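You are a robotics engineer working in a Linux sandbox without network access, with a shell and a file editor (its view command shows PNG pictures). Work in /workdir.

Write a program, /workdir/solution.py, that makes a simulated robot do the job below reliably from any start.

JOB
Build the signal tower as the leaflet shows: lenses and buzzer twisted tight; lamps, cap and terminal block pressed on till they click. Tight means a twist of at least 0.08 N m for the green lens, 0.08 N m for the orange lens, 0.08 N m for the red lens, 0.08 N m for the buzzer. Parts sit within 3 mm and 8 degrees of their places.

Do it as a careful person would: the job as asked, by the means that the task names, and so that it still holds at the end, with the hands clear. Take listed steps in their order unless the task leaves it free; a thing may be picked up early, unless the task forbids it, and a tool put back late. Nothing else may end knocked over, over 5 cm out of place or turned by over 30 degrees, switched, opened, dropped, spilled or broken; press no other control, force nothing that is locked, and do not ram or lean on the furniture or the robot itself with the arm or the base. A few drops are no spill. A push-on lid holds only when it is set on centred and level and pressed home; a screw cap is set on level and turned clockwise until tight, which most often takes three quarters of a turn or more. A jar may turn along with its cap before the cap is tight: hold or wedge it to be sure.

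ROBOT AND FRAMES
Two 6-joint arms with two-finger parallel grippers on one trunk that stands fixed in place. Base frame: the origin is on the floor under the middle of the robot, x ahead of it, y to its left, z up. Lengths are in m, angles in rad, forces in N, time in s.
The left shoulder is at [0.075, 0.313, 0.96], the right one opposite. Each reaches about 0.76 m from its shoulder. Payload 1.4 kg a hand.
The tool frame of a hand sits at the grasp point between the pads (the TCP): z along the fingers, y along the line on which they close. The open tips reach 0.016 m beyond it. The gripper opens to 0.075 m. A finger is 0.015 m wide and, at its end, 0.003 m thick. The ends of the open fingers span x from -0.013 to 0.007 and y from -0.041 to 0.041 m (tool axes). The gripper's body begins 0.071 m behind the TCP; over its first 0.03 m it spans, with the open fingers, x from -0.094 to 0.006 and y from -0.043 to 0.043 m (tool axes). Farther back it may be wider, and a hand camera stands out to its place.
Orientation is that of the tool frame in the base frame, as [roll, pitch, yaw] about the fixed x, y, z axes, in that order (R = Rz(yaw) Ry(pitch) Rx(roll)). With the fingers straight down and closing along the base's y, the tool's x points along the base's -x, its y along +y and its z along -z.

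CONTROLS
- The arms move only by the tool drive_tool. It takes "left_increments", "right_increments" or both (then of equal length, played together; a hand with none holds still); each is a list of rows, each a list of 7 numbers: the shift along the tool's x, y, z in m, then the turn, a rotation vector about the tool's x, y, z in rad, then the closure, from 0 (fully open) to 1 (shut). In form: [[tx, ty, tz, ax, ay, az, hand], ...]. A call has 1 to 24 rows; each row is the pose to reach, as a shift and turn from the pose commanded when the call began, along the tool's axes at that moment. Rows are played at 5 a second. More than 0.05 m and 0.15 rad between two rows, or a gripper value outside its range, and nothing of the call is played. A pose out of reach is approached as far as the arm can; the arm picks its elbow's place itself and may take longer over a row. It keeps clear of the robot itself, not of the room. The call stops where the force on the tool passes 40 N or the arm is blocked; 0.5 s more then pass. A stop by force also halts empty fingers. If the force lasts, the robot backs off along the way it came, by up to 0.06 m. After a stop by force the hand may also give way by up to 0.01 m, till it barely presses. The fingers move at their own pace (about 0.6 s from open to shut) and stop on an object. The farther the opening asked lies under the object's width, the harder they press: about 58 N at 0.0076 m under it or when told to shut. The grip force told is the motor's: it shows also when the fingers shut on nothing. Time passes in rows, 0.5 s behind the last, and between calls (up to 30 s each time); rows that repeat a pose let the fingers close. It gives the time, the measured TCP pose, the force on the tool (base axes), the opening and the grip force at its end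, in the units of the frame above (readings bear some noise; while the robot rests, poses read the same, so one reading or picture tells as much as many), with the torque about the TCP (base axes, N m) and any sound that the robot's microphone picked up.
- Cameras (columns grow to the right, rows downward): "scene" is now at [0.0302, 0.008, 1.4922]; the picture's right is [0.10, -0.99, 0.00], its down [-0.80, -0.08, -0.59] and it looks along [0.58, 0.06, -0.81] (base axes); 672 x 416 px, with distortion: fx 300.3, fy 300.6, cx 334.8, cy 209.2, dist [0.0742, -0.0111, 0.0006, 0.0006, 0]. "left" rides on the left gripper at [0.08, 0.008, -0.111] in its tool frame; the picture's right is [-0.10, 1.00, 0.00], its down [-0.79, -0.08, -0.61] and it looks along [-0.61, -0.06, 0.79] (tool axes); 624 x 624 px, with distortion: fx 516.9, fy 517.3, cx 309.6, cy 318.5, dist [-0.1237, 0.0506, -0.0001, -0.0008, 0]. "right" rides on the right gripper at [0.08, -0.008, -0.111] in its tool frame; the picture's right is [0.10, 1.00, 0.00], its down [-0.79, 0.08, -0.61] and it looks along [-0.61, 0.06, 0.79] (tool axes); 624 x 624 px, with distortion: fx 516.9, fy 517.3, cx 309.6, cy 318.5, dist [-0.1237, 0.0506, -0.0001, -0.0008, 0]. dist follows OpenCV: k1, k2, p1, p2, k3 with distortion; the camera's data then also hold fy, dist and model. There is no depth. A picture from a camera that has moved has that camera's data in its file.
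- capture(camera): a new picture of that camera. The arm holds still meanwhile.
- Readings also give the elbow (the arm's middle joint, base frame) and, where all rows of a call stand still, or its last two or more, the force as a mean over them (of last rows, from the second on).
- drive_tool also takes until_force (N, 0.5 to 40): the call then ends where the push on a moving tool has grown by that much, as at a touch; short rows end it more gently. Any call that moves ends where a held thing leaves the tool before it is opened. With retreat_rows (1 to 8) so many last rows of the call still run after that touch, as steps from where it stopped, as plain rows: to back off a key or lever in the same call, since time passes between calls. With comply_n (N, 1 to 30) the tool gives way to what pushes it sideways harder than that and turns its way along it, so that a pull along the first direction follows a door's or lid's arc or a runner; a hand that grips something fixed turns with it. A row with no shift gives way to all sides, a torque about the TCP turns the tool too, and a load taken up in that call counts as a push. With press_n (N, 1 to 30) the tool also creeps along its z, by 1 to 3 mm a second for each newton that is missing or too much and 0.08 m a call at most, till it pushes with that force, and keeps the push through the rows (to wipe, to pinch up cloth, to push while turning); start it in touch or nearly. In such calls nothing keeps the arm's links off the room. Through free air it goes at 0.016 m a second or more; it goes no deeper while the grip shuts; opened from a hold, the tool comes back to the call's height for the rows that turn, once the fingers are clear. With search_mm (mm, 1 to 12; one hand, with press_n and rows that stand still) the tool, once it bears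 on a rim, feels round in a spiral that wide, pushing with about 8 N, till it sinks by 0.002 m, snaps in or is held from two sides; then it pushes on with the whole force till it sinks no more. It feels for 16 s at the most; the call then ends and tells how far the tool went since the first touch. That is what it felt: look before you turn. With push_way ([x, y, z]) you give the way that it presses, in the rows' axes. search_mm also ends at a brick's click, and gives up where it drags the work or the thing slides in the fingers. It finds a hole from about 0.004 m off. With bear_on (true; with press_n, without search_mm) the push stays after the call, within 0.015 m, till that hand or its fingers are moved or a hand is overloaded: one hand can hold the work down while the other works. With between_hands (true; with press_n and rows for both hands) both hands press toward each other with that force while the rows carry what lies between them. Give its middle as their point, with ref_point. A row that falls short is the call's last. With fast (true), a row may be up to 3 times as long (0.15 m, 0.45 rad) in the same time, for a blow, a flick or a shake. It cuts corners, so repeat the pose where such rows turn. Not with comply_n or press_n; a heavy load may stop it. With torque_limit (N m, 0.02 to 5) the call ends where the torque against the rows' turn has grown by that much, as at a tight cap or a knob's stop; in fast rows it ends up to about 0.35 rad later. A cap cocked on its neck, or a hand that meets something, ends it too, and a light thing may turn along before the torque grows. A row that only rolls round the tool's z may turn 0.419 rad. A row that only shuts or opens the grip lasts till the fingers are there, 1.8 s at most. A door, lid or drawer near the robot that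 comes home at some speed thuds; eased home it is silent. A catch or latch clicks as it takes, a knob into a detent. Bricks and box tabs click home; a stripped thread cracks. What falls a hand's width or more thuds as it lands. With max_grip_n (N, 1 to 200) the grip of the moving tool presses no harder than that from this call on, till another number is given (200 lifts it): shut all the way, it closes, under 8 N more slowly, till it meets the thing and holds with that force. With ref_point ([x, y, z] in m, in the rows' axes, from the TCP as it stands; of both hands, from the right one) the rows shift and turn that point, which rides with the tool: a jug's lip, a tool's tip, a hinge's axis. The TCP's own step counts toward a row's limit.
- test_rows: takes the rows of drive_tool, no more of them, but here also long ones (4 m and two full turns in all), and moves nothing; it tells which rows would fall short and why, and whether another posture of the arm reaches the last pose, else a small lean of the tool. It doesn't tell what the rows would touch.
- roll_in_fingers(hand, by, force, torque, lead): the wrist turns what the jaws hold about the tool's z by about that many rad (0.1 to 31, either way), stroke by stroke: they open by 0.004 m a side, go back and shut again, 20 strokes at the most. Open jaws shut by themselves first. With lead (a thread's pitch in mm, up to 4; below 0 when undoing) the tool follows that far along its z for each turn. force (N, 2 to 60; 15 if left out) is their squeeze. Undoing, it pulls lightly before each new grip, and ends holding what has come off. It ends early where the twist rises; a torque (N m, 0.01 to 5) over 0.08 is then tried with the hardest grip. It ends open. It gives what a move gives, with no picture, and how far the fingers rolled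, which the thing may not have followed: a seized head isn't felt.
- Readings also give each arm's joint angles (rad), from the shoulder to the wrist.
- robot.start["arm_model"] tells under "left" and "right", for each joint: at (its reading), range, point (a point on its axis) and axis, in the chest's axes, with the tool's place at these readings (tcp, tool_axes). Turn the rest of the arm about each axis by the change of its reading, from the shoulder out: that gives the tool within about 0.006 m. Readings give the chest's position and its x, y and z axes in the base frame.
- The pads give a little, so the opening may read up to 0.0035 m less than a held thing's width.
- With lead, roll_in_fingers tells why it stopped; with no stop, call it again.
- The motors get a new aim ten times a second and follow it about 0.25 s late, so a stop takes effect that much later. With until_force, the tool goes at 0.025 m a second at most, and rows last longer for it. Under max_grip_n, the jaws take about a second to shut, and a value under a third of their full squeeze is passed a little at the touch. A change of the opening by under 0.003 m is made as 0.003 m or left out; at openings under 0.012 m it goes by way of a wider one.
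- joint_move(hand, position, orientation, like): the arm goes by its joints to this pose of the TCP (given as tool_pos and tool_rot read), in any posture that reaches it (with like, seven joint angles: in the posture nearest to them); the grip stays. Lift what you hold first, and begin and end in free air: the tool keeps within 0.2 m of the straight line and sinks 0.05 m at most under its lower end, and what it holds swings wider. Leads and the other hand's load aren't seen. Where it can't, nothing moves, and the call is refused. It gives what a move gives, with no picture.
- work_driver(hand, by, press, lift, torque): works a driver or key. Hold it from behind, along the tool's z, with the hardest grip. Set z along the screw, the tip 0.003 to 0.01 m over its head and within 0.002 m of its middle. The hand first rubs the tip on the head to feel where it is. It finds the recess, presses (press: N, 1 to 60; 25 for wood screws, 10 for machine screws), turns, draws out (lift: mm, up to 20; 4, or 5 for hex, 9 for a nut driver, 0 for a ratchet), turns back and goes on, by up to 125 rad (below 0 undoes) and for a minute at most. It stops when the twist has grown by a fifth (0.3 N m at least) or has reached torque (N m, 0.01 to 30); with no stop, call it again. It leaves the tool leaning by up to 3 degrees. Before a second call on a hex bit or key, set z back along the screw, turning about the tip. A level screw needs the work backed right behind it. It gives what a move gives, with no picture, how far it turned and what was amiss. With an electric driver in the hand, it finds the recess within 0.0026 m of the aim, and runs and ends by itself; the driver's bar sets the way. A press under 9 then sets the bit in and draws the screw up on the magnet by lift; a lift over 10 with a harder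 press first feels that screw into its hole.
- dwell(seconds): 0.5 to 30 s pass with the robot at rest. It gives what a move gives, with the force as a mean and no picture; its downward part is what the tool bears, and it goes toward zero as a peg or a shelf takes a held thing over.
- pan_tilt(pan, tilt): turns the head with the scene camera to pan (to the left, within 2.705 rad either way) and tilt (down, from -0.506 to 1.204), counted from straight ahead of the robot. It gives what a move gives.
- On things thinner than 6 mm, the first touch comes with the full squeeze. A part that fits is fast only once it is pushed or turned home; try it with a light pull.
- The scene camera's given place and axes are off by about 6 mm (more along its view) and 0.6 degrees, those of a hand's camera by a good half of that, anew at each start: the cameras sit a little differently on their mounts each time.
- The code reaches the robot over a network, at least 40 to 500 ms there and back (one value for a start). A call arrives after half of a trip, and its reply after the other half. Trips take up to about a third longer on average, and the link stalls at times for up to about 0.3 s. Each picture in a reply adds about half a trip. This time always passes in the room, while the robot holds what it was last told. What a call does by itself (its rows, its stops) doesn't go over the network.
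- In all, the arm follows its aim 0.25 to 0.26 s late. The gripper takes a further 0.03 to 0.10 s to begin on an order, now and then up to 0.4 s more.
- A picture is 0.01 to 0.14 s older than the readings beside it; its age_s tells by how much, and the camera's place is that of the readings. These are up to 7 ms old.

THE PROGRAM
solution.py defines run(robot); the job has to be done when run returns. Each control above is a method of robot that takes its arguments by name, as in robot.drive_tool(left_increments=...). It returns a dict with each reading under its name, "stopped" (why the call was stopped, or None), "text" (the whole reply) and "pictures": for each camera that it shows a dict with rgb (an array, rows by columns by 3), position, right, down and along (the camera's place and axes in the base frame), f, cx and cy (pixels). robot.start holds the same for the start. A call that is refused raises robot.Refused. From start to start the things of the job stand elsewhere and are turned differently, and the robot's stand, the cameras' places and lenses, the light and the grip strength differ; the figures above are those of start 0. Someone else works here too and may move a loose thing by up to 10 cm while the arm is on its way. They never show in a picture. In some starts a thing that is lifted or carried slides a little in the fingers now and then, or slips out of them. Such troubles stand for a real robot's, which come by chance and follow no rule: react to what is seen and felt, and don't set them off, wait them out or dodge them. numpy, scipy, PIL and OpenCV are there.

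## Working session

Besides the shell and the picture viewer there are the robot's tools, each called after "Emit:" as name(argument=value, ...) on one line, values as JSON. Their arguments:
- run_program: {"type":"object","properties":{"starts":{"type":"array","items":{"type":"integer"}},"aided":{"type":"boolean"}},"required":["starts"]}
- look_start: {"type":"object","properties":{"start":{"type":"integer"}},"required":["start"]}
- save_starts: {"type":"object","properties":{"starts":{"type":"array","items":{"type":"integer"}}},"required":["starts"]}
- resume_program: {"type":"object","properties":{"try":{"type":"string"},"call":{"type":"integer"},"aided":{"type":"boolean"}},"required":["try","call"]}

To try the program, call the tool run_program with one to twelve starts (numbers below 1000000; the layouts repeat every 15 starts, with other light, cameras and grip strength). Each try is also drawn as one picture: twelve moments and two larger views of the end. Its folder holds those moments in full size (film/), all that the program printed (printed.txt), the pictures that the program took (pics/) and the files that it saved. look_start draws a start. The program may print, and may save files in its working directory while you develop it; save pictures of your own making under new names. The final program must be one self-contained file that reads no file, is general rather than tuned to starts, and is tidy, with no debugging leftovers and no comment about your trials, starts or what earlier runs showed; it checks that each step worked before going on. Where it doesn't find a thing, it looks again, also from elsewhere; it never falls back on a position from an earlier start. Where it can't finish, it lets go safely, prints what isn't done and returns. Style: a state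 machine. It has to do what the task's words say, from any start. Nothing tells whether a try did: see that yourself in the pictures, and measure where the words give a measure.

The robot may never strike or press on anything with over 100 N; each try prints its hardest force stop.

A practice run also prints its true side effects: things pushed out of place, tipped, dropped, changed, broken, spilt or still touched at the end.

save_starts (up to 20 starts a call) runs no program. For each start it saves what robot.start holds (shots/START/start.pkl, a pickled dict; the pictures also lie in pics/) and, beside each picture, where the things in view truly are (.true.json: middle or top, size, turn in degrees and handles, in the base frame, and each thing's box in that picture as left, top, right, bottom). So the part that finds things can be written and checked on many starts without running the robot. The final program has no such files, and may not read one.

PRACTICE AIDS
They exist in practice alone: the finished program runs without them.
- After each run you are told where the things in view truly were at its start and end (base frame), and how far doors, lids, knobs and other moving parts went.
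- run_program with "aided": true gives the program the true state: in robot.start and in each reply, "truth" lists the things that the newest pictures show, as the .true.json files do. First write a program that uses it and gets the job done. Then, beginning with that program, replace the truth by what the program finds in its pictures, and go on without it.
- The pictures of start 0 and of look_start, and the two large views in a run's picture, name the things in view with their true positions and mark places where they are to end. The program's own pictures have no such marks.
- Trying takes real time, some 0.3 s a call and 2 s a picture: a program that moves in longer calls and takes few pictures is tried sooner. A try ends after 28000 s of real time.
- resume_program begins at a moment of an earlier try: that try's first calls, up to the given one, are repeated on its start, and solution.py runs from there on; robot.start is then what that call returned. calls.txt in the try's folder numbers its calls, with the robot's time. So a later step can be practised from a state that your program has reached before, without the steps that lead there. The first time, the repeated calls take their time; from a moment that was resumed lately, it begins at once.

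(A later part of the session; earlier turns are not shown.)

```bash
cd /workdir; ls; wc -l src/*.py; cat src/g_build.py
```

```text
cal.py
crop.py
dev.txt
devlib.py
devrun.py
dv.py
ed.py
exp.py
exp2.py
exp3.py
fv.py
kin.py
lg.sh
lm.py
m1.py
m2.py
meas.py
mk.py
mont.py
pics
runs
shots
solution.py
src
start0
t1.py
t10.py
t11.py
t12.py
t13.py
t14.py
t15.py
t16.py
t17.py
t18.py
t19.py
t2.py
t20.py
t21.py
t22.py
t23.py
t24.py
t25.py
t26.py
t27.py
t28.py
t29.py
t3.py
t30.py
t31.py
t32.py
t33.py
t34.py
t35.py
t36.py
t37.py
t4.py
t5.py
t6.py
t7.py
t8.py
t9.py
tmp
vis.py
   77 src/a_head.py
  142 src/b_shape.py
  260 src/c_see.py
  103 src/c_survey.py
   46 src/d_chain.py
  240 src/e_arm.py
   96 src/f_steps.py
  511 src/g_build.py
 1475 total


# ---------------------------------------------------------------- the job

class Builder:
    """The state machine: each state is a method that returns the next one."""
    STROKE = 0.4        # how far the hand swings to either side in a twist
    THREAD = 3.7        # how far a part is turned at the least
    TIGHT = 0.18        # the twist, in N m, that counts as tight with the joints' friction in it
    ATTEMPTS = 7        # at seating one part
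    PATIENCE = 8        # setbacks allowed in one step
    GAZES = ((0.1, 1.0), (0.1, 0.94), (0.22, 1.06), (-0.02, 1.06))      # the head's pan and tilt

    def __init__(self, robot):
        self.robot = robot
        self.arms = [Arm(robot, "left"), Arm(robot, "right")]
        self.untaught = list(self.arms)
        self.steps = leaflet()
        self.done = 0                           # how many steps are finished
        self.setbacks = 0                       # in the present step
        self.tries = 0                          # at seating the present part
        self.foot = upright(UP * FOOT.top)      # pose of the top of its post
        self.waiting = {}                       # kind -> likely poses, best first
        self.misses = []                        # (name, position) where a thing was sought in vain
        self.part = None                        # pose of the present part where it waits
        self.plan = None
        self.held = None                        # the part's pose in the tool's frame
        self.seated = False                     # whether the part has been set on its seat
        self.loose = None                       # its pose, if it was let go there short of home
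        self.turned = 0.0                       # how far it has been twisted there
        self.fast = False                       # whether it has clicked or is tight

    def run(self):
        state = self.start
        while state:
            try:
                state = state()
            except (Setback, self.robot.Refused) as reason:
                print(f"{self.step.kind.name}: {reason}")
                self.setbacks += 1
                state = (self.recover if self.setbacks < self.PATIENCE else
                         self.give_up if self.setbacks < self.PATIENCE + 3 else None)
        missing = [step.kind.name for step in self.steps[self.done:]]
        print("Not done: " + ", ".join(missing) if missing else "The tower is built.")

    @property
    def step(self):
        return self.steps[min(self.done, len(self.steps) - 1)]

    @property
    def arm(self):
        return self.plan.arm

    def needed(self, kind):
        return sum(step.kind is kind for step in self.steps[self.done:])

    # -- the tower so far

    def tower(self, count=None):
        """The shape of the tower after so many steps, and the pose of its top."""
        parts = [(FOOT, FOOT.top)] + [(s.kind, s.top) for s in self.steps[1:self.done if count is None else count]]
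        top = max(height for _, height in parts)
        shape = sum((kind.shape.shifted(UP * (height - top)) for kind, height in parts), Shape())
        return shape, upright([*self.foot[:2, 3], top], yaw_of(self.foot))

    def home(self):
        """The pose where the present part belongs."""
        seat = self.foot @ pose(HEADER_AT) if self.step.kind is TERMINAL else self.foot
        return upright([*seat[:2, 3], self.step.top], yaw_of(self.foot))

    def see_tower(self, arm, view, shift=0.004, tilt=0.03):
        shape, guess = self.tower()
        fit = locate(view, shape, guess, shift, tilt)
        if fit.support < 0.55:
            self.misses.append((FOOT.name, self.foot[:3, 3].copy()))
            raise Setback("the tower isn't where it was")
        if self.step.kind is TERMINAL and self.held is not None:
            turns = [fit.place @ upright((0, 0, 0), angle) for angle in np.arange(-5, 6) * 1.5 * shift]
            fit = max((refine(view, shape + PLATE, place, place, [0.002] * 3 + [0.02] * 3) for place in turns),
                      key=lambda fit: fit.score)
        place = arm.learn(fit.place, guess[2, 3])
        self.foot = upright([*place[:2, 3], FOOT.top], yaw_of(place))

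    def spot_tower(self, survey):
        shape, top = self.tower()
        shown = next((s for s in reversed(self.steps[1:self.done]) if s.kind is not JOINT), None)
        height = top[2, 3]
        spots = ((*FOOT.spots[1][:2], (height - FOOT.top) / MM + 30), shown.kind.spots[0]) if shown else FOOT.spots
        near = survey.distance_to(self.foot[:3, 3]) < (0.15 if self.foot[0, 3] else 9)
        found = survey.spot(replace(FOOT, shape=shape, top=height, spots=spots), near, on_board=False)
        if not found:
            raise Setback("the foot isn't to be seen")
        self.foot[:2, 3] = found[0][1][:2, 3]
        if self.done == 0:
            away = survey.distance_to(self.foot[:3, 3])
            for _, header in survey.spot(SOCKET, (away > 0.045) & (away < 0.08), on_board=False)[:1]:
                bearing = np.arctan2(*(header - self.foot)[1::-1, 3]) - np.arctan2(*HEADER_AT[1::-1])
                self.foot = upright(self.foot[:3, 3], bearing)

    # -- keeping clear

    def obstacles(self):
        """The other waiting parts, and the tower, each as a list of (top's middle, radius)."""
        parts = [(place[:3, 3], kind.width / 2) for kind, places in self.waiting.items()
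                 for place in places[:self.needed(kind)] if place is not self.part]
        top = self.tower()[1][:3, 3]
        return parts, [(top, 0.0235), (top - UP * 0.011, 0.028)]

    def safe_height(self):
        return max(self.tower(self.done + self.seated)[1][2, 3], 0.803) + (0.045 if self.held is None else 0.06)

    def go_over(self, arm, goal):
        """Takes the hand to the goal over all that stands."""
        for other in self.arms:
            if other is not arm:
                self.withdraw(other)
        arm.travel(*(nudged(place, UP * max(self.safe_height() - place[2, 3], 0)) for place in (arm.tool, goal)), goal)

    def withdraw(self, arm):
        if not arm.parked:
            arm.travel(nudged(arm.tool, UP * max(self.safe_height() - arm.tool[2, 3], 0.005)))
            arm.park()

    # -- planning a step

    def can_put(self, arm, tool, margins):
        step, (parts, tower) = self.step, self.obstacles()
        opening = step.width_for(tool, self.home()) + step.release
        return (carry(tool, FINGERTIP)[2] > SOCKET.top + 0.0015
                and hand_is_clear(tool, opening, parts if step.kind.round else parts + tower, margins[1])
                and arm.reaches_over(tool, step.clears + 0.015, margins[0]))

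    def can_take(self, arm, tool, margins):
        step, (parts, tower) = self.step, self.obstacles()
        return (hand_is_clear(tool, step.width_for(tool, self.part) + 0.024, parts + tower, margins[1])
                and arm.reaches_over(tool, step.tips + 0.01, margins[0]))

    def plans(self, arm, margins, known_yaw):
        """The arm's ways of holding the part that work both where it is and at its home, with their costs."""
        step, part, home = self.step, self.part, self.home()
        from_part, from_home = arm.chain.bearing(part[:3, 3]), arm.chain.bearing(home[:3, 3])
        groups = [(from_part + SWINGS, from_home + SWINGS, 0.0)]
        if known_yaw and step.kind is TERMINAL:
            groups = [(headings(part, [side], from_part), headings(home, [side], from_home), penalty)
                      for side, penalty in ((np.pi / 2, 0.0), (0, 0.15))]
        elif known_yaw:
            groups = [(headings(part, (np.pi / 2, 0, 0.3, -0.3, 0.6, -0.6), from_part), from_home + SWINGS, 0.0)]
        for takes, puts, penalty in groups:
            for pitch in np.arange(0.35, 0.9, 0.05):
                put = first(h for h in puts if self.can_put(arm, step.grasp(home, h, pitch), margins))
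                take = None if put is None else first(
                    h for h in takes if self.can_take(arm, step.grasp(part, h, pitch), margins))
                if take is not None:
                    swing = abs(take - from_part) + abs(put - from_home) + abs(from_part)
                    yield pitch + penalty + 0.2 * swing, Plan(arm, pitch, take, put)
                    break

    def make_plan(self, known_yaw):
        for margins in MARGINS:
            plans = [plan for arm in self.arms for plan in self.plans(arm, margins, known_yaw)]
            if plans:
                return min(plans, key=lambda item: item[0])[1]
        raise Setback("no arm reaches both it and its place")

    def find_put(self):
        """Chooses the heading at the tower for the part as it is held; tells whether there is one."""
        bearing = self.arm.chain.bearing(self.home()[:3, 3])
        choices = bearing + SWINGS if self.step.kind.round else self.plan.put + np.array([0, np.pi])
        for margins, self.plan.put in itertools.product((*MARGINS, (-0.004, -0.002)), choices):
            if self.can_put(self.arm, self.tool_for(0), margins):
                return True
        return False

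    def part_grasp(self):
        return self.step.grasp(self.part, self.plan.take, self.plan.pitch)

    def tool_for(self, height):
        """The tool's pose that holds the part upright at this height over its home."""
        home = self.home()
        goal = nudged(home, UP * height) @ inverse(self.held)
        swing = wrap(self.plan.put - heading_of(goal))
        return swung(goal, home[:3, 3], swing if self.step.kind.round else np.pi * round(swing / np.pi))

    def height(self):
        """How far the held part is above its home."""
        return (self.arm.tool @ self.held)[2, 3] - self.step.top

    # -- seeing the part

    def see_part(self, view, shift, tilt, spin=0.0):
        kind, arm = self.step.kind, self.arm
        fit = locate(view.only(kind.colour), kind.shape, self.part, shift, tilt, spin)
        level = kind.level_near(fit.place[2, 3])
        if fit.support < 0.55 or abs(fit.place[2, 3] - level) > 0.01:
            raise Setback("it isn't where it was")
        self.part[:] = fit.place
        if tilt_between(fit.place[:3, 2], UP) < 0.08 or kind.width < 0.05:
            place = arm.learn(fit.place, level, 0.01 if kind.width > 0.05 else 0.03)
            self.part[:] = upright(place[:3, 3], yaw_of(place))
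        view.covers.append((kind.shape, fit.place))
        return fit.place

    def see_held(self, view, shift=0.003, tilt=0.04):
        kind, tool = self.step.kind, self.arm.tool
        shape, part = kind.shape + TONGUE if kind is TERMINAL else kind.shape, view.only(kind.colour)
        fits = [locate(part, shape, tool @ self.held, *reach, 0.0 if kind.round else 0.04)
                for reach in ((shift, tilt), (0.016, 0.3))]
        fits = [fit for fit in fits if abs(carry(inverse(tool), fit.place[:3, 3])[1]) < 0.003]
        fit = max(fits, key=lambda fit: fit.merit * (1.15 if fit is fits[0] else 1), default=None)
        if fit is None or fit.support < 0.45:
            raise Setback("it doesn't show in the fingers")
        self.held = inverse(tool) @ fit.place
        view.covers.append((shape, fit.place))

    # -- states

    def start(self):
        for arm in self.arms:
            arm.park()
            arm.set_opening(arm.WIDEST)
        return self.survey

    def survey(self):
        """Finds the tower and the parts that wait, from the head."""
        pan, tilt = self.GAZES[self.setbacks % len(self.GAZES)]
        self.robot.pan_tilt(pan=pan, tilt=tilt)
        survey = Survey(self.robot.capture(camera="scene")["pictures"]["scene"], self.misses)
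        self.spot_tower(survey)
        if self.held is not None:
            return self.bring
        survey.rule_out(*self.tower())
        survey.rule_out(HEADER + BLOCK.shifted(UP * 0.018), self.foot @ pose(HEADER_AT))
        free = ramp(survey.distance_to(self.foot[:3, 3]), 0.04, 0.1)
        self.waiting = {}
        for kind in (*LENSES.values(), *LAMPS.values(), TERMINAL, LID, SOUNDER, JOINT):
            if self.needed(kind):
                self.waiting[kind] = [place for _, place in survey.spot(kind, free)]
                for place in self.waiting[kind][:self.needed(kind)]:
                    survey.rule_out(kind.shape, place)
                    free *= survey.distance_to(place[:3, 3]) > 0.03
        return self.calibrate if self.untaught else self.choose

    def calibrate(self):
        """Each arm looks at the foot from several sides, and so learns its own errors."""
        arm = self.untaught[0]
        arm.expect(self.foot[:3, 3], 0.008 if arm is self.arms[0] else 0.003)
        bearing = arm.chain.bearing(self.foot[:3, 3])
        mounted = False
        for swing, rise, shift, tilt in ((0, 0.055, 0.04, 0.17), (0.45, 0.025, 0.03, 0.12),
                                         (-0.45, 0.025, 0.03, 0.12), (0, 0.02, 0.015, 0.06)):
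            arm.travel(backed(grasp_pose(self.foot[:3, 3], 0, bearing + swing, 0.5), rise, 0.8 * rise))
            mounted = mounted or arm.find_fingers()
            self.see_tower(arm, arm.look(), shift, tilt)
        self.withdraw(self.untaught.pop(0))
        return self.calibrate if self.untaught else self.choose

    def choose(self):
        """Chooses the part, the arm and the way of holding it for the present step."""
        kind = self.step.kind
        places = sorted(self.waiting[kind][:self.needed(kind)], key=lambda place: np.linalg.norm((place - self.foot)[:2, 3]))
        if not places:
            raise Setback("it isn't to be seen")
        for self.part in places[:-1]:
            with suppress(Setback):
                self.plan = self.make_plan(known_yaw=False)
                return self.approach
        self.part = places[-1]
        self.plan = self.make_plan(known_yaw=False)
        return self.approach

    def approach(self):
        """Finds the part with the hand's camera, if need be from farther off and from another side."""
        step, arm, spot = self.step, self.arm, self.part[:3, 3].copy()
        arm.expect(spot, 0.01)
        for swing, rise, shift, tilt in ((0.0, 0.03, 0.035, 0.08), (0.25, 0.055, 0.045, 0.25)):
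            self.go_over(arm, swung(backed(self.part_grasp(), step.tips + rise, 0.005 + rise), spot, swing))
            view = arm.look()
            with suppress(Setback):
                place = self.see_part(view, shift, tilt, 0.0 if step.kind.round else np.pi / 2)
                break
        else:
            self.misses.append((step.kind.name, spot))
            raise Setback("it isn't where it was")
        if step.kind is JOINT:
            rails = locate(view, RAILS, place, 0.004, 0.02, np.pi / 2)
            self.part[:] = self.part @ upright((0, 0, 0), yaw_of(rails.place) - yaw_of(self.part))
        if step.kind in (JOINT, TERMINAL) or np.linalg.norm(self.part[:3, 3] - spot) > 0.015:
            self.plan = self.make_plan(known_yaw=step.kind in (JOINT, TERMINAL))
            self.arm.expect(self.part[:3, 3], 0.003)
            self.go_over(self.arm, backed(self.part_grasp(), step.tips + 0.02, 0.02))
            self.see_part(self.arm.look(), 0.015, 0.05, 0.0 if step.kind.round else 0.1)
        return self.take

    def take(self):
        """Grips the part and lifts it."""
        step, arm = self.step, self.arm
        arm.set_opening(step.width_for(self.part_grasp(), self.part) + 0.024)
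        arm.travel(backed(self.part_grasp(), step.tips + 0.006))
        self.see_part(arm.look(), 0.005, 0.03, 0.0 if step.kind.round else 0.05)
        arm.settle(self.part_grasp(), 1.0 * MM, 1.0 * MM)
        self.take_hold(self.part)
        arm.move(backed(arm.tool, 0.025), pace=0.5)
        return self.bring

    def take_hold(self, place):
        self.arm.grip(30 if self.step.way == "press" else 15)
        self.held = inverse(self.arm.tool) @ place
        if not self.holds():
            raise Setback("the fingers didn't shut on it")

    def holds(self):
        """Whether the fingers stand as far apart as the part is wide."""
        return abs(self.arm.opening + 0.001 - self.step.width_for(np.eye(4), self.held)) < 0.003

    def bring(self):
        """Carries the part over its place."""
        step, arm = self.step, self.arm
        if not self.find_put():
            return self.put_back
        self.go_over(arm, self.tool_for(step.clears + 0.018))
        arm.expect(self.foot[:3, 3], 0.004)
        view = arm.look()
        self.see_held(view)
        self.see_tower(arm, view, 0.02, 0.05)
        if not self.find_put():
            return self.put_back
        arm.settle(self.tool_for(step.clears + 0.006), 1.5 * MM, 3 * MM)
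        return self.line_up

    def line_up(self):
        """Holds the part just over its seat, till the picture shows them in line."""
        step, arm = self.step, self.arm
        for _ in range(5):
            arm.settle(self.tool_for(step.meets + 0.003))
            view = arm.look()
            self.see_held(view)
            self.see_tower(arm, view)
            miss = difference(self.tool_for(step.meets) @ self.held, arm.tool @ self.held)
            if np.hypot(*miss[:2]) < 0.8 * MM and np.linalg.norm(miss[3:]) < 0.025:
                break
        return self.seat

    def seat(self):
        """Lowers the part into its seat and feels whether it goes in."""
        step, arm = self.step, self.arm
        self.seated = True
        arm.move(self.tool_for(step.meets - 0.004), pace=0.3, least=5)
        arm.move(self.tool_for(self.height() - 0.002), force=-3 * UP, least=4)
        if (self.tries or step.kind is TERMINAL) and self.height() > step.meets - 0.003:
            arm.feel_about(self.tool_for(self.height()), min(0.004 + 0.001 * self.tries, 0.007))
        if step.way == "press":
            return self.press
        if self.height() > step.meets - 0.002:
            return self.back_off
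        return self.twist if step.way == "twist" else self.release

    def press(self):
        self.fast = self.arm.push(self.tool_for(0.002), min(19 + 5 * self.tries, 32))
        return self.release if self.fast else self.back_off

    def back_off(self):
        """Pulls lightly on a part that didn't seem to go in."""
        step, arm = self.step, self.arm
        arm.relax()
        arm.move(self.tool_for(step.meets + 0.008), pace=0.5, least=5)
        view = arm.look()
        self.see_held(view)
        self.see_tower(arm, view)
        if step.way != "lay" and self.height() < 0.003:
            self.fast = step.way == "press"
            return self.release if self.fast else self.twist
        self.seated, self.turned = False, 0.0
        return self.try_again(self.bring)

    def try_again(self, state):
        self.tries, self.fast = self.tries + 1, False
        print(f"{self.step.kind.name}: it isn't home")
        return state if self.tries < self.ATTEMPTS else self.give_up

    def twist(self):
        """Turns the part clockwise, stroke by stroke, with a grip so light that it slides once it is tight."""
        arm, home = self.arm, self.home()
        centre, middle = home[:3, 3], self.step.grasp(home, self.plan.put, self.plan.pitch)
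        widest = next((angle for angle in self.STROKE * np.array([1, 0.75, 0.5]) if all(
            arm.can_reach(swung(middle, centre, end), 0.5) for end in (angle, -angle))), 0.3 * self.STROKE)
        self.held = inverse(middle) @ home
        stroke, grip, firm = 0.0, 8, 0
        while self.turned < 4 * np.pi:
            running = self.turned + 2 * widest < self.THREAD - 0.2
            before, stroke = stroke, widest if running else min(widest, 0.17)
            arm.set_opening(0.072)
            arm.move(*(swung(middle, centre, angle) for angle in np.linspace(-before, stroke, 7)))
            if np.linalg.norm(difference(swung(middle, centre, stroke), arm.tool)[:2]) > 0.003:
                arm.settle(swung(middle, centre, stroke), 2 * MM, 4 * MM, tries=2)
            arm.grip(grip if running else grip + 2)
            arm.move(*(swung(middle, centre, angle) for angle in np.linspace(stroke, -stroke, 7)),
                     force=-3 * UP * running, pace=0.7, least=7)
            self.turned += 2 * stroke
            firm = firm + 1 if arm.twist > self.TIGHT else 0
            arm.relax()
            if self.turned > self.THREAD and firm >= 2:
                self.fast = True
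                return self.release
            if self.turned > self.THREAD and not firm:
                grip = min(grip + 1.5, 15)
        self.turned = 0.0
        raise Setback("it doesn't get tight")

    def release(self):
        self.let_go()
        return self.check

    def let_go(self):
        arm = self.arm
        arm.relax()
        arm.set_opening(arm.opening + self.step.release)
        self.held = None
        arm.move(backed(arm.tool, self.step.tips + 0.004), backed(arm.tool, self.step.tips + 0.015, 0.015), pace=0.5)

    def check(self):
        """Looks whether the part sits where it belongs."""
        step, view, home = self.step, self.arm.look(), self.home()
        if step.kind is JOINT:
            shape, top = self.tower(self.done + 1)
            offset = locate(view, shape, top, 0.006, 0.04).place @ inverse(top)
            view.covers.append((self.tower()[0], offset @ self.tower()[1]))
            home = offset @ home
            fit = refine(view, RING, home, home, [0.001] * 3 + [0.02] * 3)
        else:
            if step.kind is TERMINAL:
                view.covers.append((POST, self.foot))
            fit = locate(view.only(step.kind.colour), step.kind.shape, home, 0.008, 0.05, 0.0 if step.kind.round else 0.05)
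        miss = difference(fit.place, home)
        sits = fit.support > 0.6 and abs(miss[2]) < 0.003 and np.hypot(*miss[3:5]) < 0.1
        if sits and (self.fast or step.way == "lay"):
            self.waiting[step.kind] = [place for place in self.waiting[step.kind] if place is not self.part]
            self.done += 1
            self.setbacks, self.tries, self.turned, self.seated, self.fast, self.misses = 0, 0, 0.0, False, False, []
            return self.choose if self.done < len(self.steps) else self.finish
        if not sits:
            fit = locate(view.only(step.kind.colour), step.kind.shape, nudged(home, UP * 0.005), 0.012, 0.35)
        if fit.support < 0.5:
            self.seated, self.fast, self.turned = False, False, 0.0
            raise Setback("it has come off the tower")
        self.loose = fit.place
        hangs = step.kind is JOINT and np.linalg.norm((fit.place - home)[:2, 3]) < 0.006
        return self.try_again(self.tamp if hangs else self.regrip)

    def tamp(self):
        """Pushes down a ring that hangs on the neck, with a fingertip at either side."""
        arm, touch = self.arm, grasp_pose(self.home()[:3, 3], 0, self.plan.put, self.plan.pitch)
        arm.set_opening(0.051)
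        arm.settle(backed(touch, 0.018))
        arm.move(touch, force=-2 * UP, pace=0.3, least=8)
        self.let_go()
        return self.check

    def regrip(self):
        """Takes hold again of a part that lies on its seat but isn't home."""
        step, arm = self.step, self.arm
        place = upright(self.loose[:3, 3], yaw_of(self.home()))
        grasp = step.grasp(place, self.plan.put, self.plan.pitch)
        arm.set_opening(step.width_for(grasp, place) + step.release)
        arm.settle(backed(grasp, step.tips + 0.004))
        arm.settle(grasp, 1.0 * MM, 1.5 * MM, tries=2)
        self.take_hold(place)
        return self.twist if step.way == "twist" and self.height() < 0.0035 else self.back_off

    def finish(self):
        for arm in self.arms:
            self.withdraw(arm)

    def put_back(self):
        """Sets the held part down where it was taken."""
        self.set_down()
        raise Setback("its place is out of reach as it is held")

    def set_down(self):
        arm = self.arm
        goal = self.part @ inverse(self.held)
        swing = wrap(self.plan.take - heading_of(goal))
        goal = swung(goal, self.part[:3, 3], swing if self.step.kind.round else 0.0)
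        self.go_over(arm, backed(goal, 0.02))
        arm.settle(backed(goal, 0.011))
        arm.move(goal, force=-2 * UP, pace=0.3, least=5)
        self.seated = False
        self.let_go()

    def recover(self):
        """Sorts out where the part is after a setback, and looks anew."""
        if self.held is not None and not self.holds():
            self.held = None
            self.arm.set_opening(Arm.WIDEST)
        if self.seated:
            return self.release if self.held is None or self.fast else self.back_off
        if self.held is None:
            self.finish()
        else:
            self.go_over(self.arm, backed(self.part_grasp(), 0.07, 0.03))
        return self.survey

    def give_up(self):
        if self.held is not None and self.seated:
            self.let_go()
        elif self.held is not None:
            self.set_down()
        return self.finish


def run(robot):
    Builder(robot).run()
```

```bash
cd /workdir; cat src/e_arm.py src/f_steps.py
```

```text
class Setback(Exception):
    """A step didn't go as it should."""


class Arm:
    """One arm with its camera. Poses are true ones: the arm learns how far its readings are off."""
    STIFFNESS = np.array([80.0, 80.0, 80.0, 10.0, 10.0, 10.0])      # of the joints, N m per rad
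    WIDEST = 0.075
    # What is learnt: each joint's offset and gain, the first joint's play, the shift of the
    # arm's base, and where the thing in view is.
    OFFSETS, GAINS, PLAY, BASE, MARK = slice(0, 6), slice(6, 12), 12, slice(13, 16), slice(16, 18)
    SPREAD = np.array([0.02, 0.035, 0.04] + [0.055] * 3 + [0.02] * 6 + [0.001] + [0.01] * 3 + [1, 1])
    WANDER = np.array([0.0] * 3 + [0.001] * 3 + [0.0] * 7 + [0.2 * MM] * 3 + [0, 0])

    def __init__(self, robot, side):
        self.robot, self.side = robot, side
        self.chain = Chain(robot.start, side)
        self.errors = np.zeros(18)
        self.errors[self.PLAY] = 0.002
        # Amid its workspace the tool is read nearly right, whatever the joints' offsets are.
        spread = np.diag(self.SPREAD)
        spread[self.BASE, self.OFFSETS] = -self.chain.frames(Chain.MIDDLE)[1][:3] * self.SPREAD[self.OFFSETS]
        self.doubt = spread @ spread.T
        self.motors = self.chain.rest
        self.slack = 0.0              # where the first joint lies in its play, from -1 to 1
        self.closure = 0.0
        self.heard = ""
        self.parked = False
        self.take_readings(robot.start)
        self.mount = inverse(self.read_pose) @ View(robot.start["pictures"][side]).place
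        self.follow()

    # -- what the arm knows

    def take_readings(self, reply):
        side = self.side
        self.read_pose = pose(reply[side + "_tool_pos"], Rotation.from_euler("xyz", reply[side + "_tool_rot"]).as_matrix())
        angles = np.array(reply[side + "_joint angles"])[self.chain.joints]
        motors = self.chain.solve(self.read_pose, angles)
        if motors is None:
            motors = angles
        self.slack = float(np.clip(self.slack - (motors[0] - self.motors[0]) / self.play, -1, 1))
        self.motors = motors
        self.opening = reply[side + "_grip_width"]
        self.squeeze = reply[side + "_grip_force"]
        self.twist = reply[side + "_ft_torque"][2]
        self.heard += "".join(line for line in reply["text"].splitlines() if line.startswith("heard"))

    @property
    def play(self):
        return max(self.errors[self.PLAY], 0.0005)

    def links(self, errors):
        angles = self.motors + errors[self.OFFSETS] + errors[self.GAINS] * (self.motors - Chain.MIDDLE)
        angles[0] += errors[self.PLAY] * self.slack
        return angles

    def motors_for(self, links):
        return (links - self.errors[self.OFFSETS] + self.errors[self.GAINS] * Chain.MIDDLE) / (1 + self.errors[self.GAINS])

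    def tool_by(self, errors):
        return pose(errors[self.BASE]) @ self.chain.place(self.links(errors))

    @property
    def tool(self):
        return self.tool_by(self.errors)

    def expect(self, position, spread):
        """Names the place of the thing that the next sightings are of."""
        self.errors[self.MARK] = position[:2]
        self.doubt[self.MARK, :] = self.doubt[:, self.MARK] = 0
        self.doubt[self.MARK, self.MARK] = np.eye(2) * spread ** 2

    def learn(self, place, height, tilt_noise=0.008):
        """Takes in a sighting of an upright thing of known height; gives its corrected pose."""
        seen = inverse(self.tool) @ place

        def misfit(errors):
            thing = self.tool_by(errors) @ seen
            return np.r_[thing[:2, 3] - errors[self.MARK], thing[2, 3] - height, thing[:2, 2]]

        doubt = self.doubt + np.diag(self.WANDER ** 2)
        noise = np.diag(np.square([0.7 * MM] * 3 + [tilt_noise] * 2))
        estimate = self.errors
        for _ in range(3):
            miss = misfit(estimate)
            rates = np.array([(misfit(estimate + step) - miss) / 1e-6 for step in np.eye(18) * 1e-6]).T
            surprise = miss + rates @ (self.errors - estimate)
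            weight = np.linalg.inv(rates @ doubt @ rates.T + noise)
            gain = doubt @ rates.T @ weight
            estimate = self.errors - gain @ surprise
        if surprise @ weight @ surprise < 40:
            self.errors, self.doubt = estimate, doubt - gain @ rates @ doubt
        else:
            self.doubt += np.diag(np.square(4 * self.WANDER))
            self.expect(place[:3, 3], 0.005)
        return self.tool @ seen

    def look(self):
        tool = self.tool
        view = View(self.robot.capture(camera=self.side)["pictures"][self.side], tool @ self.mount)
        view.covers = [(fingers(self.opening), tool)]
        return view

    def find_fingers(self):
        """Corrects the camera's place on the hand by where the fingers show."""
        view = self.look()
        shape, tool = view.covers.pop()
        fit = locate(view, Shape(lines=shape.lines), tool, 0.013, 0.01, 0.01)
        if fit.support > 0.7:
            self.mount = inverse(fit.place) @ view.place
        return fit.support > 0.7

    # -- moving

    def follow(self):
        """Takes the measured pose as the commanded one."""
        self.aim, self.aim_pose = self.motors, self.read_pose
        self.course, self.lean = self.links(self.errors)[0], self.slack
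        self.trim = np.zeros(3)

    def can_reach(self, goal, elbow=0.55):
        """Whether the joints take the tool there, clear of their limits and with the elbow bent this far."""
        links = self.chain.solve(nudged(goal, -self.errors[self.BASE]))
        if links is None:
            return False
        motors = self.motors_for(links)
        return bool(min(links[2], motors[2]) > elbow
                    and (np.minimum(motors - self.chain.low, self.chain.high - motors) > 0.06).all())

    def reaches_over(self, tool, rise, margin):
        """Whether it reaches the pose and the way up from it, also if they lie farther off by the margin."""
        outward = unit((tool[:3, 3] - self.chain.points[0]) * [1, 1, 0])
        return all(self.can_reach(nudged(tool, UP * up + outward * margin)) for up in (0, rise))

    def eased(self, goal):
        """The goal, with the fingers leant as far outward as it takes to reach it."""
        outward = unit(np.cross(goal[:3, 3] - self.chain.points[0], UP))
        for lean in np.arange(0, 0.9, 0.04):
            if self.can_reach(nudged(goal, rotation=outward * lean), 0.65):
                return nudged(goal, rotation=outward * lean)
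        raise Setback("a pose is out of reach")

    def command_for(self, goal, force=(0, 0, 0)):
        """The motor angles that put the tool at the goal, or push with the force from there."""
        links = self.chain.solve(nudged(goal, self.trim - self.errors[self.BASE]), self.links(self.errors))
        if links is None:
            raise Setback("a pose is out of reach")
        if abs(links[0] - self.course) > 0.0005:
            self.course, self.lean = links[0], -np.sign(links[0] - self.course)
        motors = self.motors_for(links) + self.chain.frames(links)[1][:3].T @ force / self.STIFFNESS
        motors[0] -= self.play * self.lean
        return np.clip(motors, self.chain.low + 0.01, self.chain.high - 0.01)

    def play_rows(self, commands, **options):
        for first in range(0, len(commands), 24):
            back = inverse(self.aim_pose)
            places = [self.chain.place(angles) for angles in commands[first:first + 24]]
            rows = [[*carry(back, p[:3, 3]), *turn_vector(back[:3, :3] @ p[:3, :3]), self.closure] for p in places]
            reply = self.robot.drive_tool(**{self.side + "_increments": np.array(rows).tolist()}, **options)
            self.aim, self.aim_pose = commands[first:first + 24][-1], places[-1]
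            self.take_readings(reply)
            if reply["stopped"]:
                self.follow()
                raise Setback(f"the {self.side} arm stopped: {reply['stopped']}")

    def glide(self, commands, pace=1.0, least=2):
        """Goes through the motor angles, starting and ending gently."""
        knots = np.array([self.aim, *commands])
        spans = [np.abs(b - a) * [22, 22, 16, 12, 9, 9] for a, b in zip(knots, knots[1:])]
        length = np.cumsum([0.0] + [max(span.max(), span[1:4].sum() / 2, 1e-6) for span in spans])
        count = max(least, int(np.ceil(1.5 * length[-1] / pace)))
        share = np.arange(1, count + 1) / count
        along = length[-1] * share ** 2 * (3 - 2 * share)
        path = np.array([np.interp(along, length, column) for column in knots.T]).T
        self.play_rows([*path, path[-1]])

    def move(self, *goals, force=(0, 0, 0), pace=1.0, least=2):
        self.glide([self.command_for(goal, force) for goal in goals], pace, least)

    def travel(self, *goals):
        """A move through free air, on which the fingers may lean otherwise than asked."""
        self.trim, self.parked = np.zeros(3), False
        self.move(*(self.eased(goal) for goal in goals))

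    def settle(self, goal, level=0.6 * MM, height=1.2 * MM, tries=5):
        """Moves to the goal and works off what the joints' friction leaves of the way."""
        for _ in range(tries):
            self.move(goal, pace=0.5)
            miss = goal[:3, 3] - self.tool[:3, 3]
            if np.hypot(*miss[:2]) < level and abs(miss[2]) < height:
                break
            self.trim = np.clip(self.trim + 0.8 * miss, -0.012, 0.012)

    def relax(self):
        """Stops pushing, and stays where it is."""
        self.glide([self.motors])
        self.trim = np.zeros(3)

    def push(self, goal, force):
        """Pushes down from the goal for a moment; tells whether something clicked."""
        self.heard = ""
        forces = np.interp(np.arange(24), [-1, 9, 13, 22], [0, force, force, 0])
        with suppress(Setback):
            self.play_rows([self.command_for(goal, -UP * value) for value in forces])
        return "snap" in self.heard or "click" in self.heard

    def feel_about(self, goal, radius):
        """Rubs round the goal in a widening spiral under a light push."""
        angles = np.linspace(0, 8 * np.pi, 48)
        radii = np.interp(np.arange(48), [0, 38, 47], [0, radius, 0])
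        self.play_rows([self.command_for(nudged(goal, turn(UP * angle)[:, 0] * away), -3 * UP)
                        for angle, away in zip(angles, radii)])

    def set_opening(self, opening):
        self.closure = float(np.clip(1 - opening / self.WIDEST, 0, 1))
        self.play_rows([self.motors] * 3)

    def grip(self, force):
        self.closure, self.trim = 1.0, np.zeros(3)
        for _ in range(4):
            before = self.opening
            self.play_rows([self.motors] * 4, max_grip_n=force)
            if self.squeeze > 0.6 * force or abs(self.opening - before) < 0.0005:
                break

    def park(self):
        """Lifts the hand out of the head's view and the other arm's way."""
        heading = 0.5 if self.side == "left" else -0.12
        position = self.chain.points[0] + 0.27 * turn(UP * heading)[:, 0]
        goal = pose([*position[:2], 1.08], tool_axes(heading, 0.35))
        reply = self.robot.joint_move(hand=self.side, position=goal[:3, 3].tolist(),
                                      orientation=Rotation.from_matrix(goal[:3, :3]).as_euler("xyz").tolist())
        self.take_readings(reply)
        self.follow()
        self.parked = True
        if not reply["stopped"]:
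            self.aim, self.aim_pose = self.chain.solve(goal, self.motors), goal


# ---------------------------------------------------------------- the leaflet

@dataclass(frozen=True)
class Step:
    kind: Kind
    way: str           # "lay", "press" or "twist"
    top: float         # height of the part's top when it is home
    tips: float        # how far under its top the fingertips take it
    meets: float       # how far above home it enters its seat
    clears: float      # how far above home it passes over all else

    @property
    def release(self):
        """How much wider the fingers open to let it go."""
        return 0.02 if self.kind.round else 0.009

    def grasp(self, place, heading, pitch):
        """The tool's pose that takes the part at this place, with the fingertips just off the floor at the lowest."""
        top = place[:3, 3]
        floor = next((z for z in FLOORS if z < top[2] - 0.002), FLOORS[-1])
        tool = grasp_pose(top, min(self.tips, max(top[2] - floor - 0.0007, 0.004)), heading, pitch)
        return backed(tool, 0.0, 0.002 if self.kind is JOINT else 0.0)

    def width_for(self, tool, place):
        """How wide the part at this place is between the fingers of this tool."""
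        return self.kind.width if self.kind.round or abs(tool[:3, 1] @ place[:3, 0]) > 0.7 else 0.014


def leaflet():
    steps = [Step(TERMINAL, "press", SOCKET.top + 0.018, 0.012, 0.008, 0.037)]
    neck = FOOT.top
    for colour in COLOURS:
        steps += [Step(JOINT, "lay", neck - 0.006, 0.010, 0.011, 0.011),
                  Step(LAMPS[colour], "press", neck + 0.037, 0.028, 0.009, 0.009),
                  Step(LENSES[colour], "twist", neck + 0.037, 0.034, 0.006, 0.043)]
        neck += 0.037
    return steps + [Step(JOINT, "lay", neck - 0.006, 0.010, 0.011, 0.011),
                    Step(SOUNDER, "twist", neck + 0.026, 0.026, 0.006, 0.006),
                    Step(LID, "press", neck + 0.034, 0.011, 0.006, 0.006)]


SWINGS = np.array([0, 0.25, -0.25, 0.5, -0.5])      # headings to try, from the arm's bearing
MARGINS = ((0.025, 0.004), (0.008, 0.004), (0.006, 0.001))      # spare reach and clearance, best first
FINGERTIP = np.array([6.0, 0.0, 16.6]) * MM
# Balls round the camera and the gripper's body, as (x, y, z, radius) in the tool's frame.
BODY = np.array([(86, 0, -119, 23), (45, 0, -125, 20), (-20, 25, -85, 30), (-20, -25, -85, 30),
                 (-70, 25, -90, 30), (-70, -25, -90, 30), (-44, 0, -140, 42), (-44, 0, -210, 48)]) * MM


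def grasp_pose(top, tips, heading, pitch):
    """The tool's pose that takes a part, given the middle of its top."""
    axes = tool_axes(heading, pitch)
    return pose(top - UP * tips - axes @ FINGERTIP - turn(UP * heading)[:, 0] * 0.002, axes)


def first(choices):
    return next(choices, None)


def heading_of(tool):
    return float(np.arctan2(-tool[0, 1], tool[1, 1]))


def headings(place, angles, bearing):
    """The headings at these angles to a thing, from either end, nearest to the bearing first."""
    return [bearing + swing for swing in sorted((wrap(yaw_of(place) + angle - bearing, np.pi) for angle in angles), key=abs)]


def backed(tool, rise, back=0.0):
    """The tool's pose raised, and drawn back against its heading."""
    return nudged(tool, UP * rise - turn(UP * heading_of(tool))[:, 0] * back)


def swung(tool, centre, angle):
    """The tool's pose turned about the upright through a point."""
    return upright(centre, angle) @ pose(-centre) @ tool


def hand_is_clear(tool, opening, posts, gap):
    """Whether the hand stays off the boards and off things given as (top's middle, radius)."""
    finger = np.linspace(FINGER_SOLID, FINGER_SOLID[:, None], 8).reshape(-1, 3) + [0, opening / 2, 0]
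    centres = carry(tool, np.vstack([BODY[:, :3], finger, finger * [1, -1, 1]]))
    radii = np.r_[BODY[:, 3], np.zeros(2 * len(finger))] + gap
    return bool((centres[:, 2] - radii > BOARD_TOP)[:len(BODY)].all()) and all(
        (np.hypot(np.maximum(np.linalg.norm(centres[:, :2] - top[:2], axis=1) - radius, 0),
                  np.maximum(centres[:, 2] - top[2], 0)) > radii).all() for top, radius in posts)


@dataclass
class Plan:
    arm: Arm
    pitch: float
    take: float        # headings, where the part is taken and where it is put
    put: float
```

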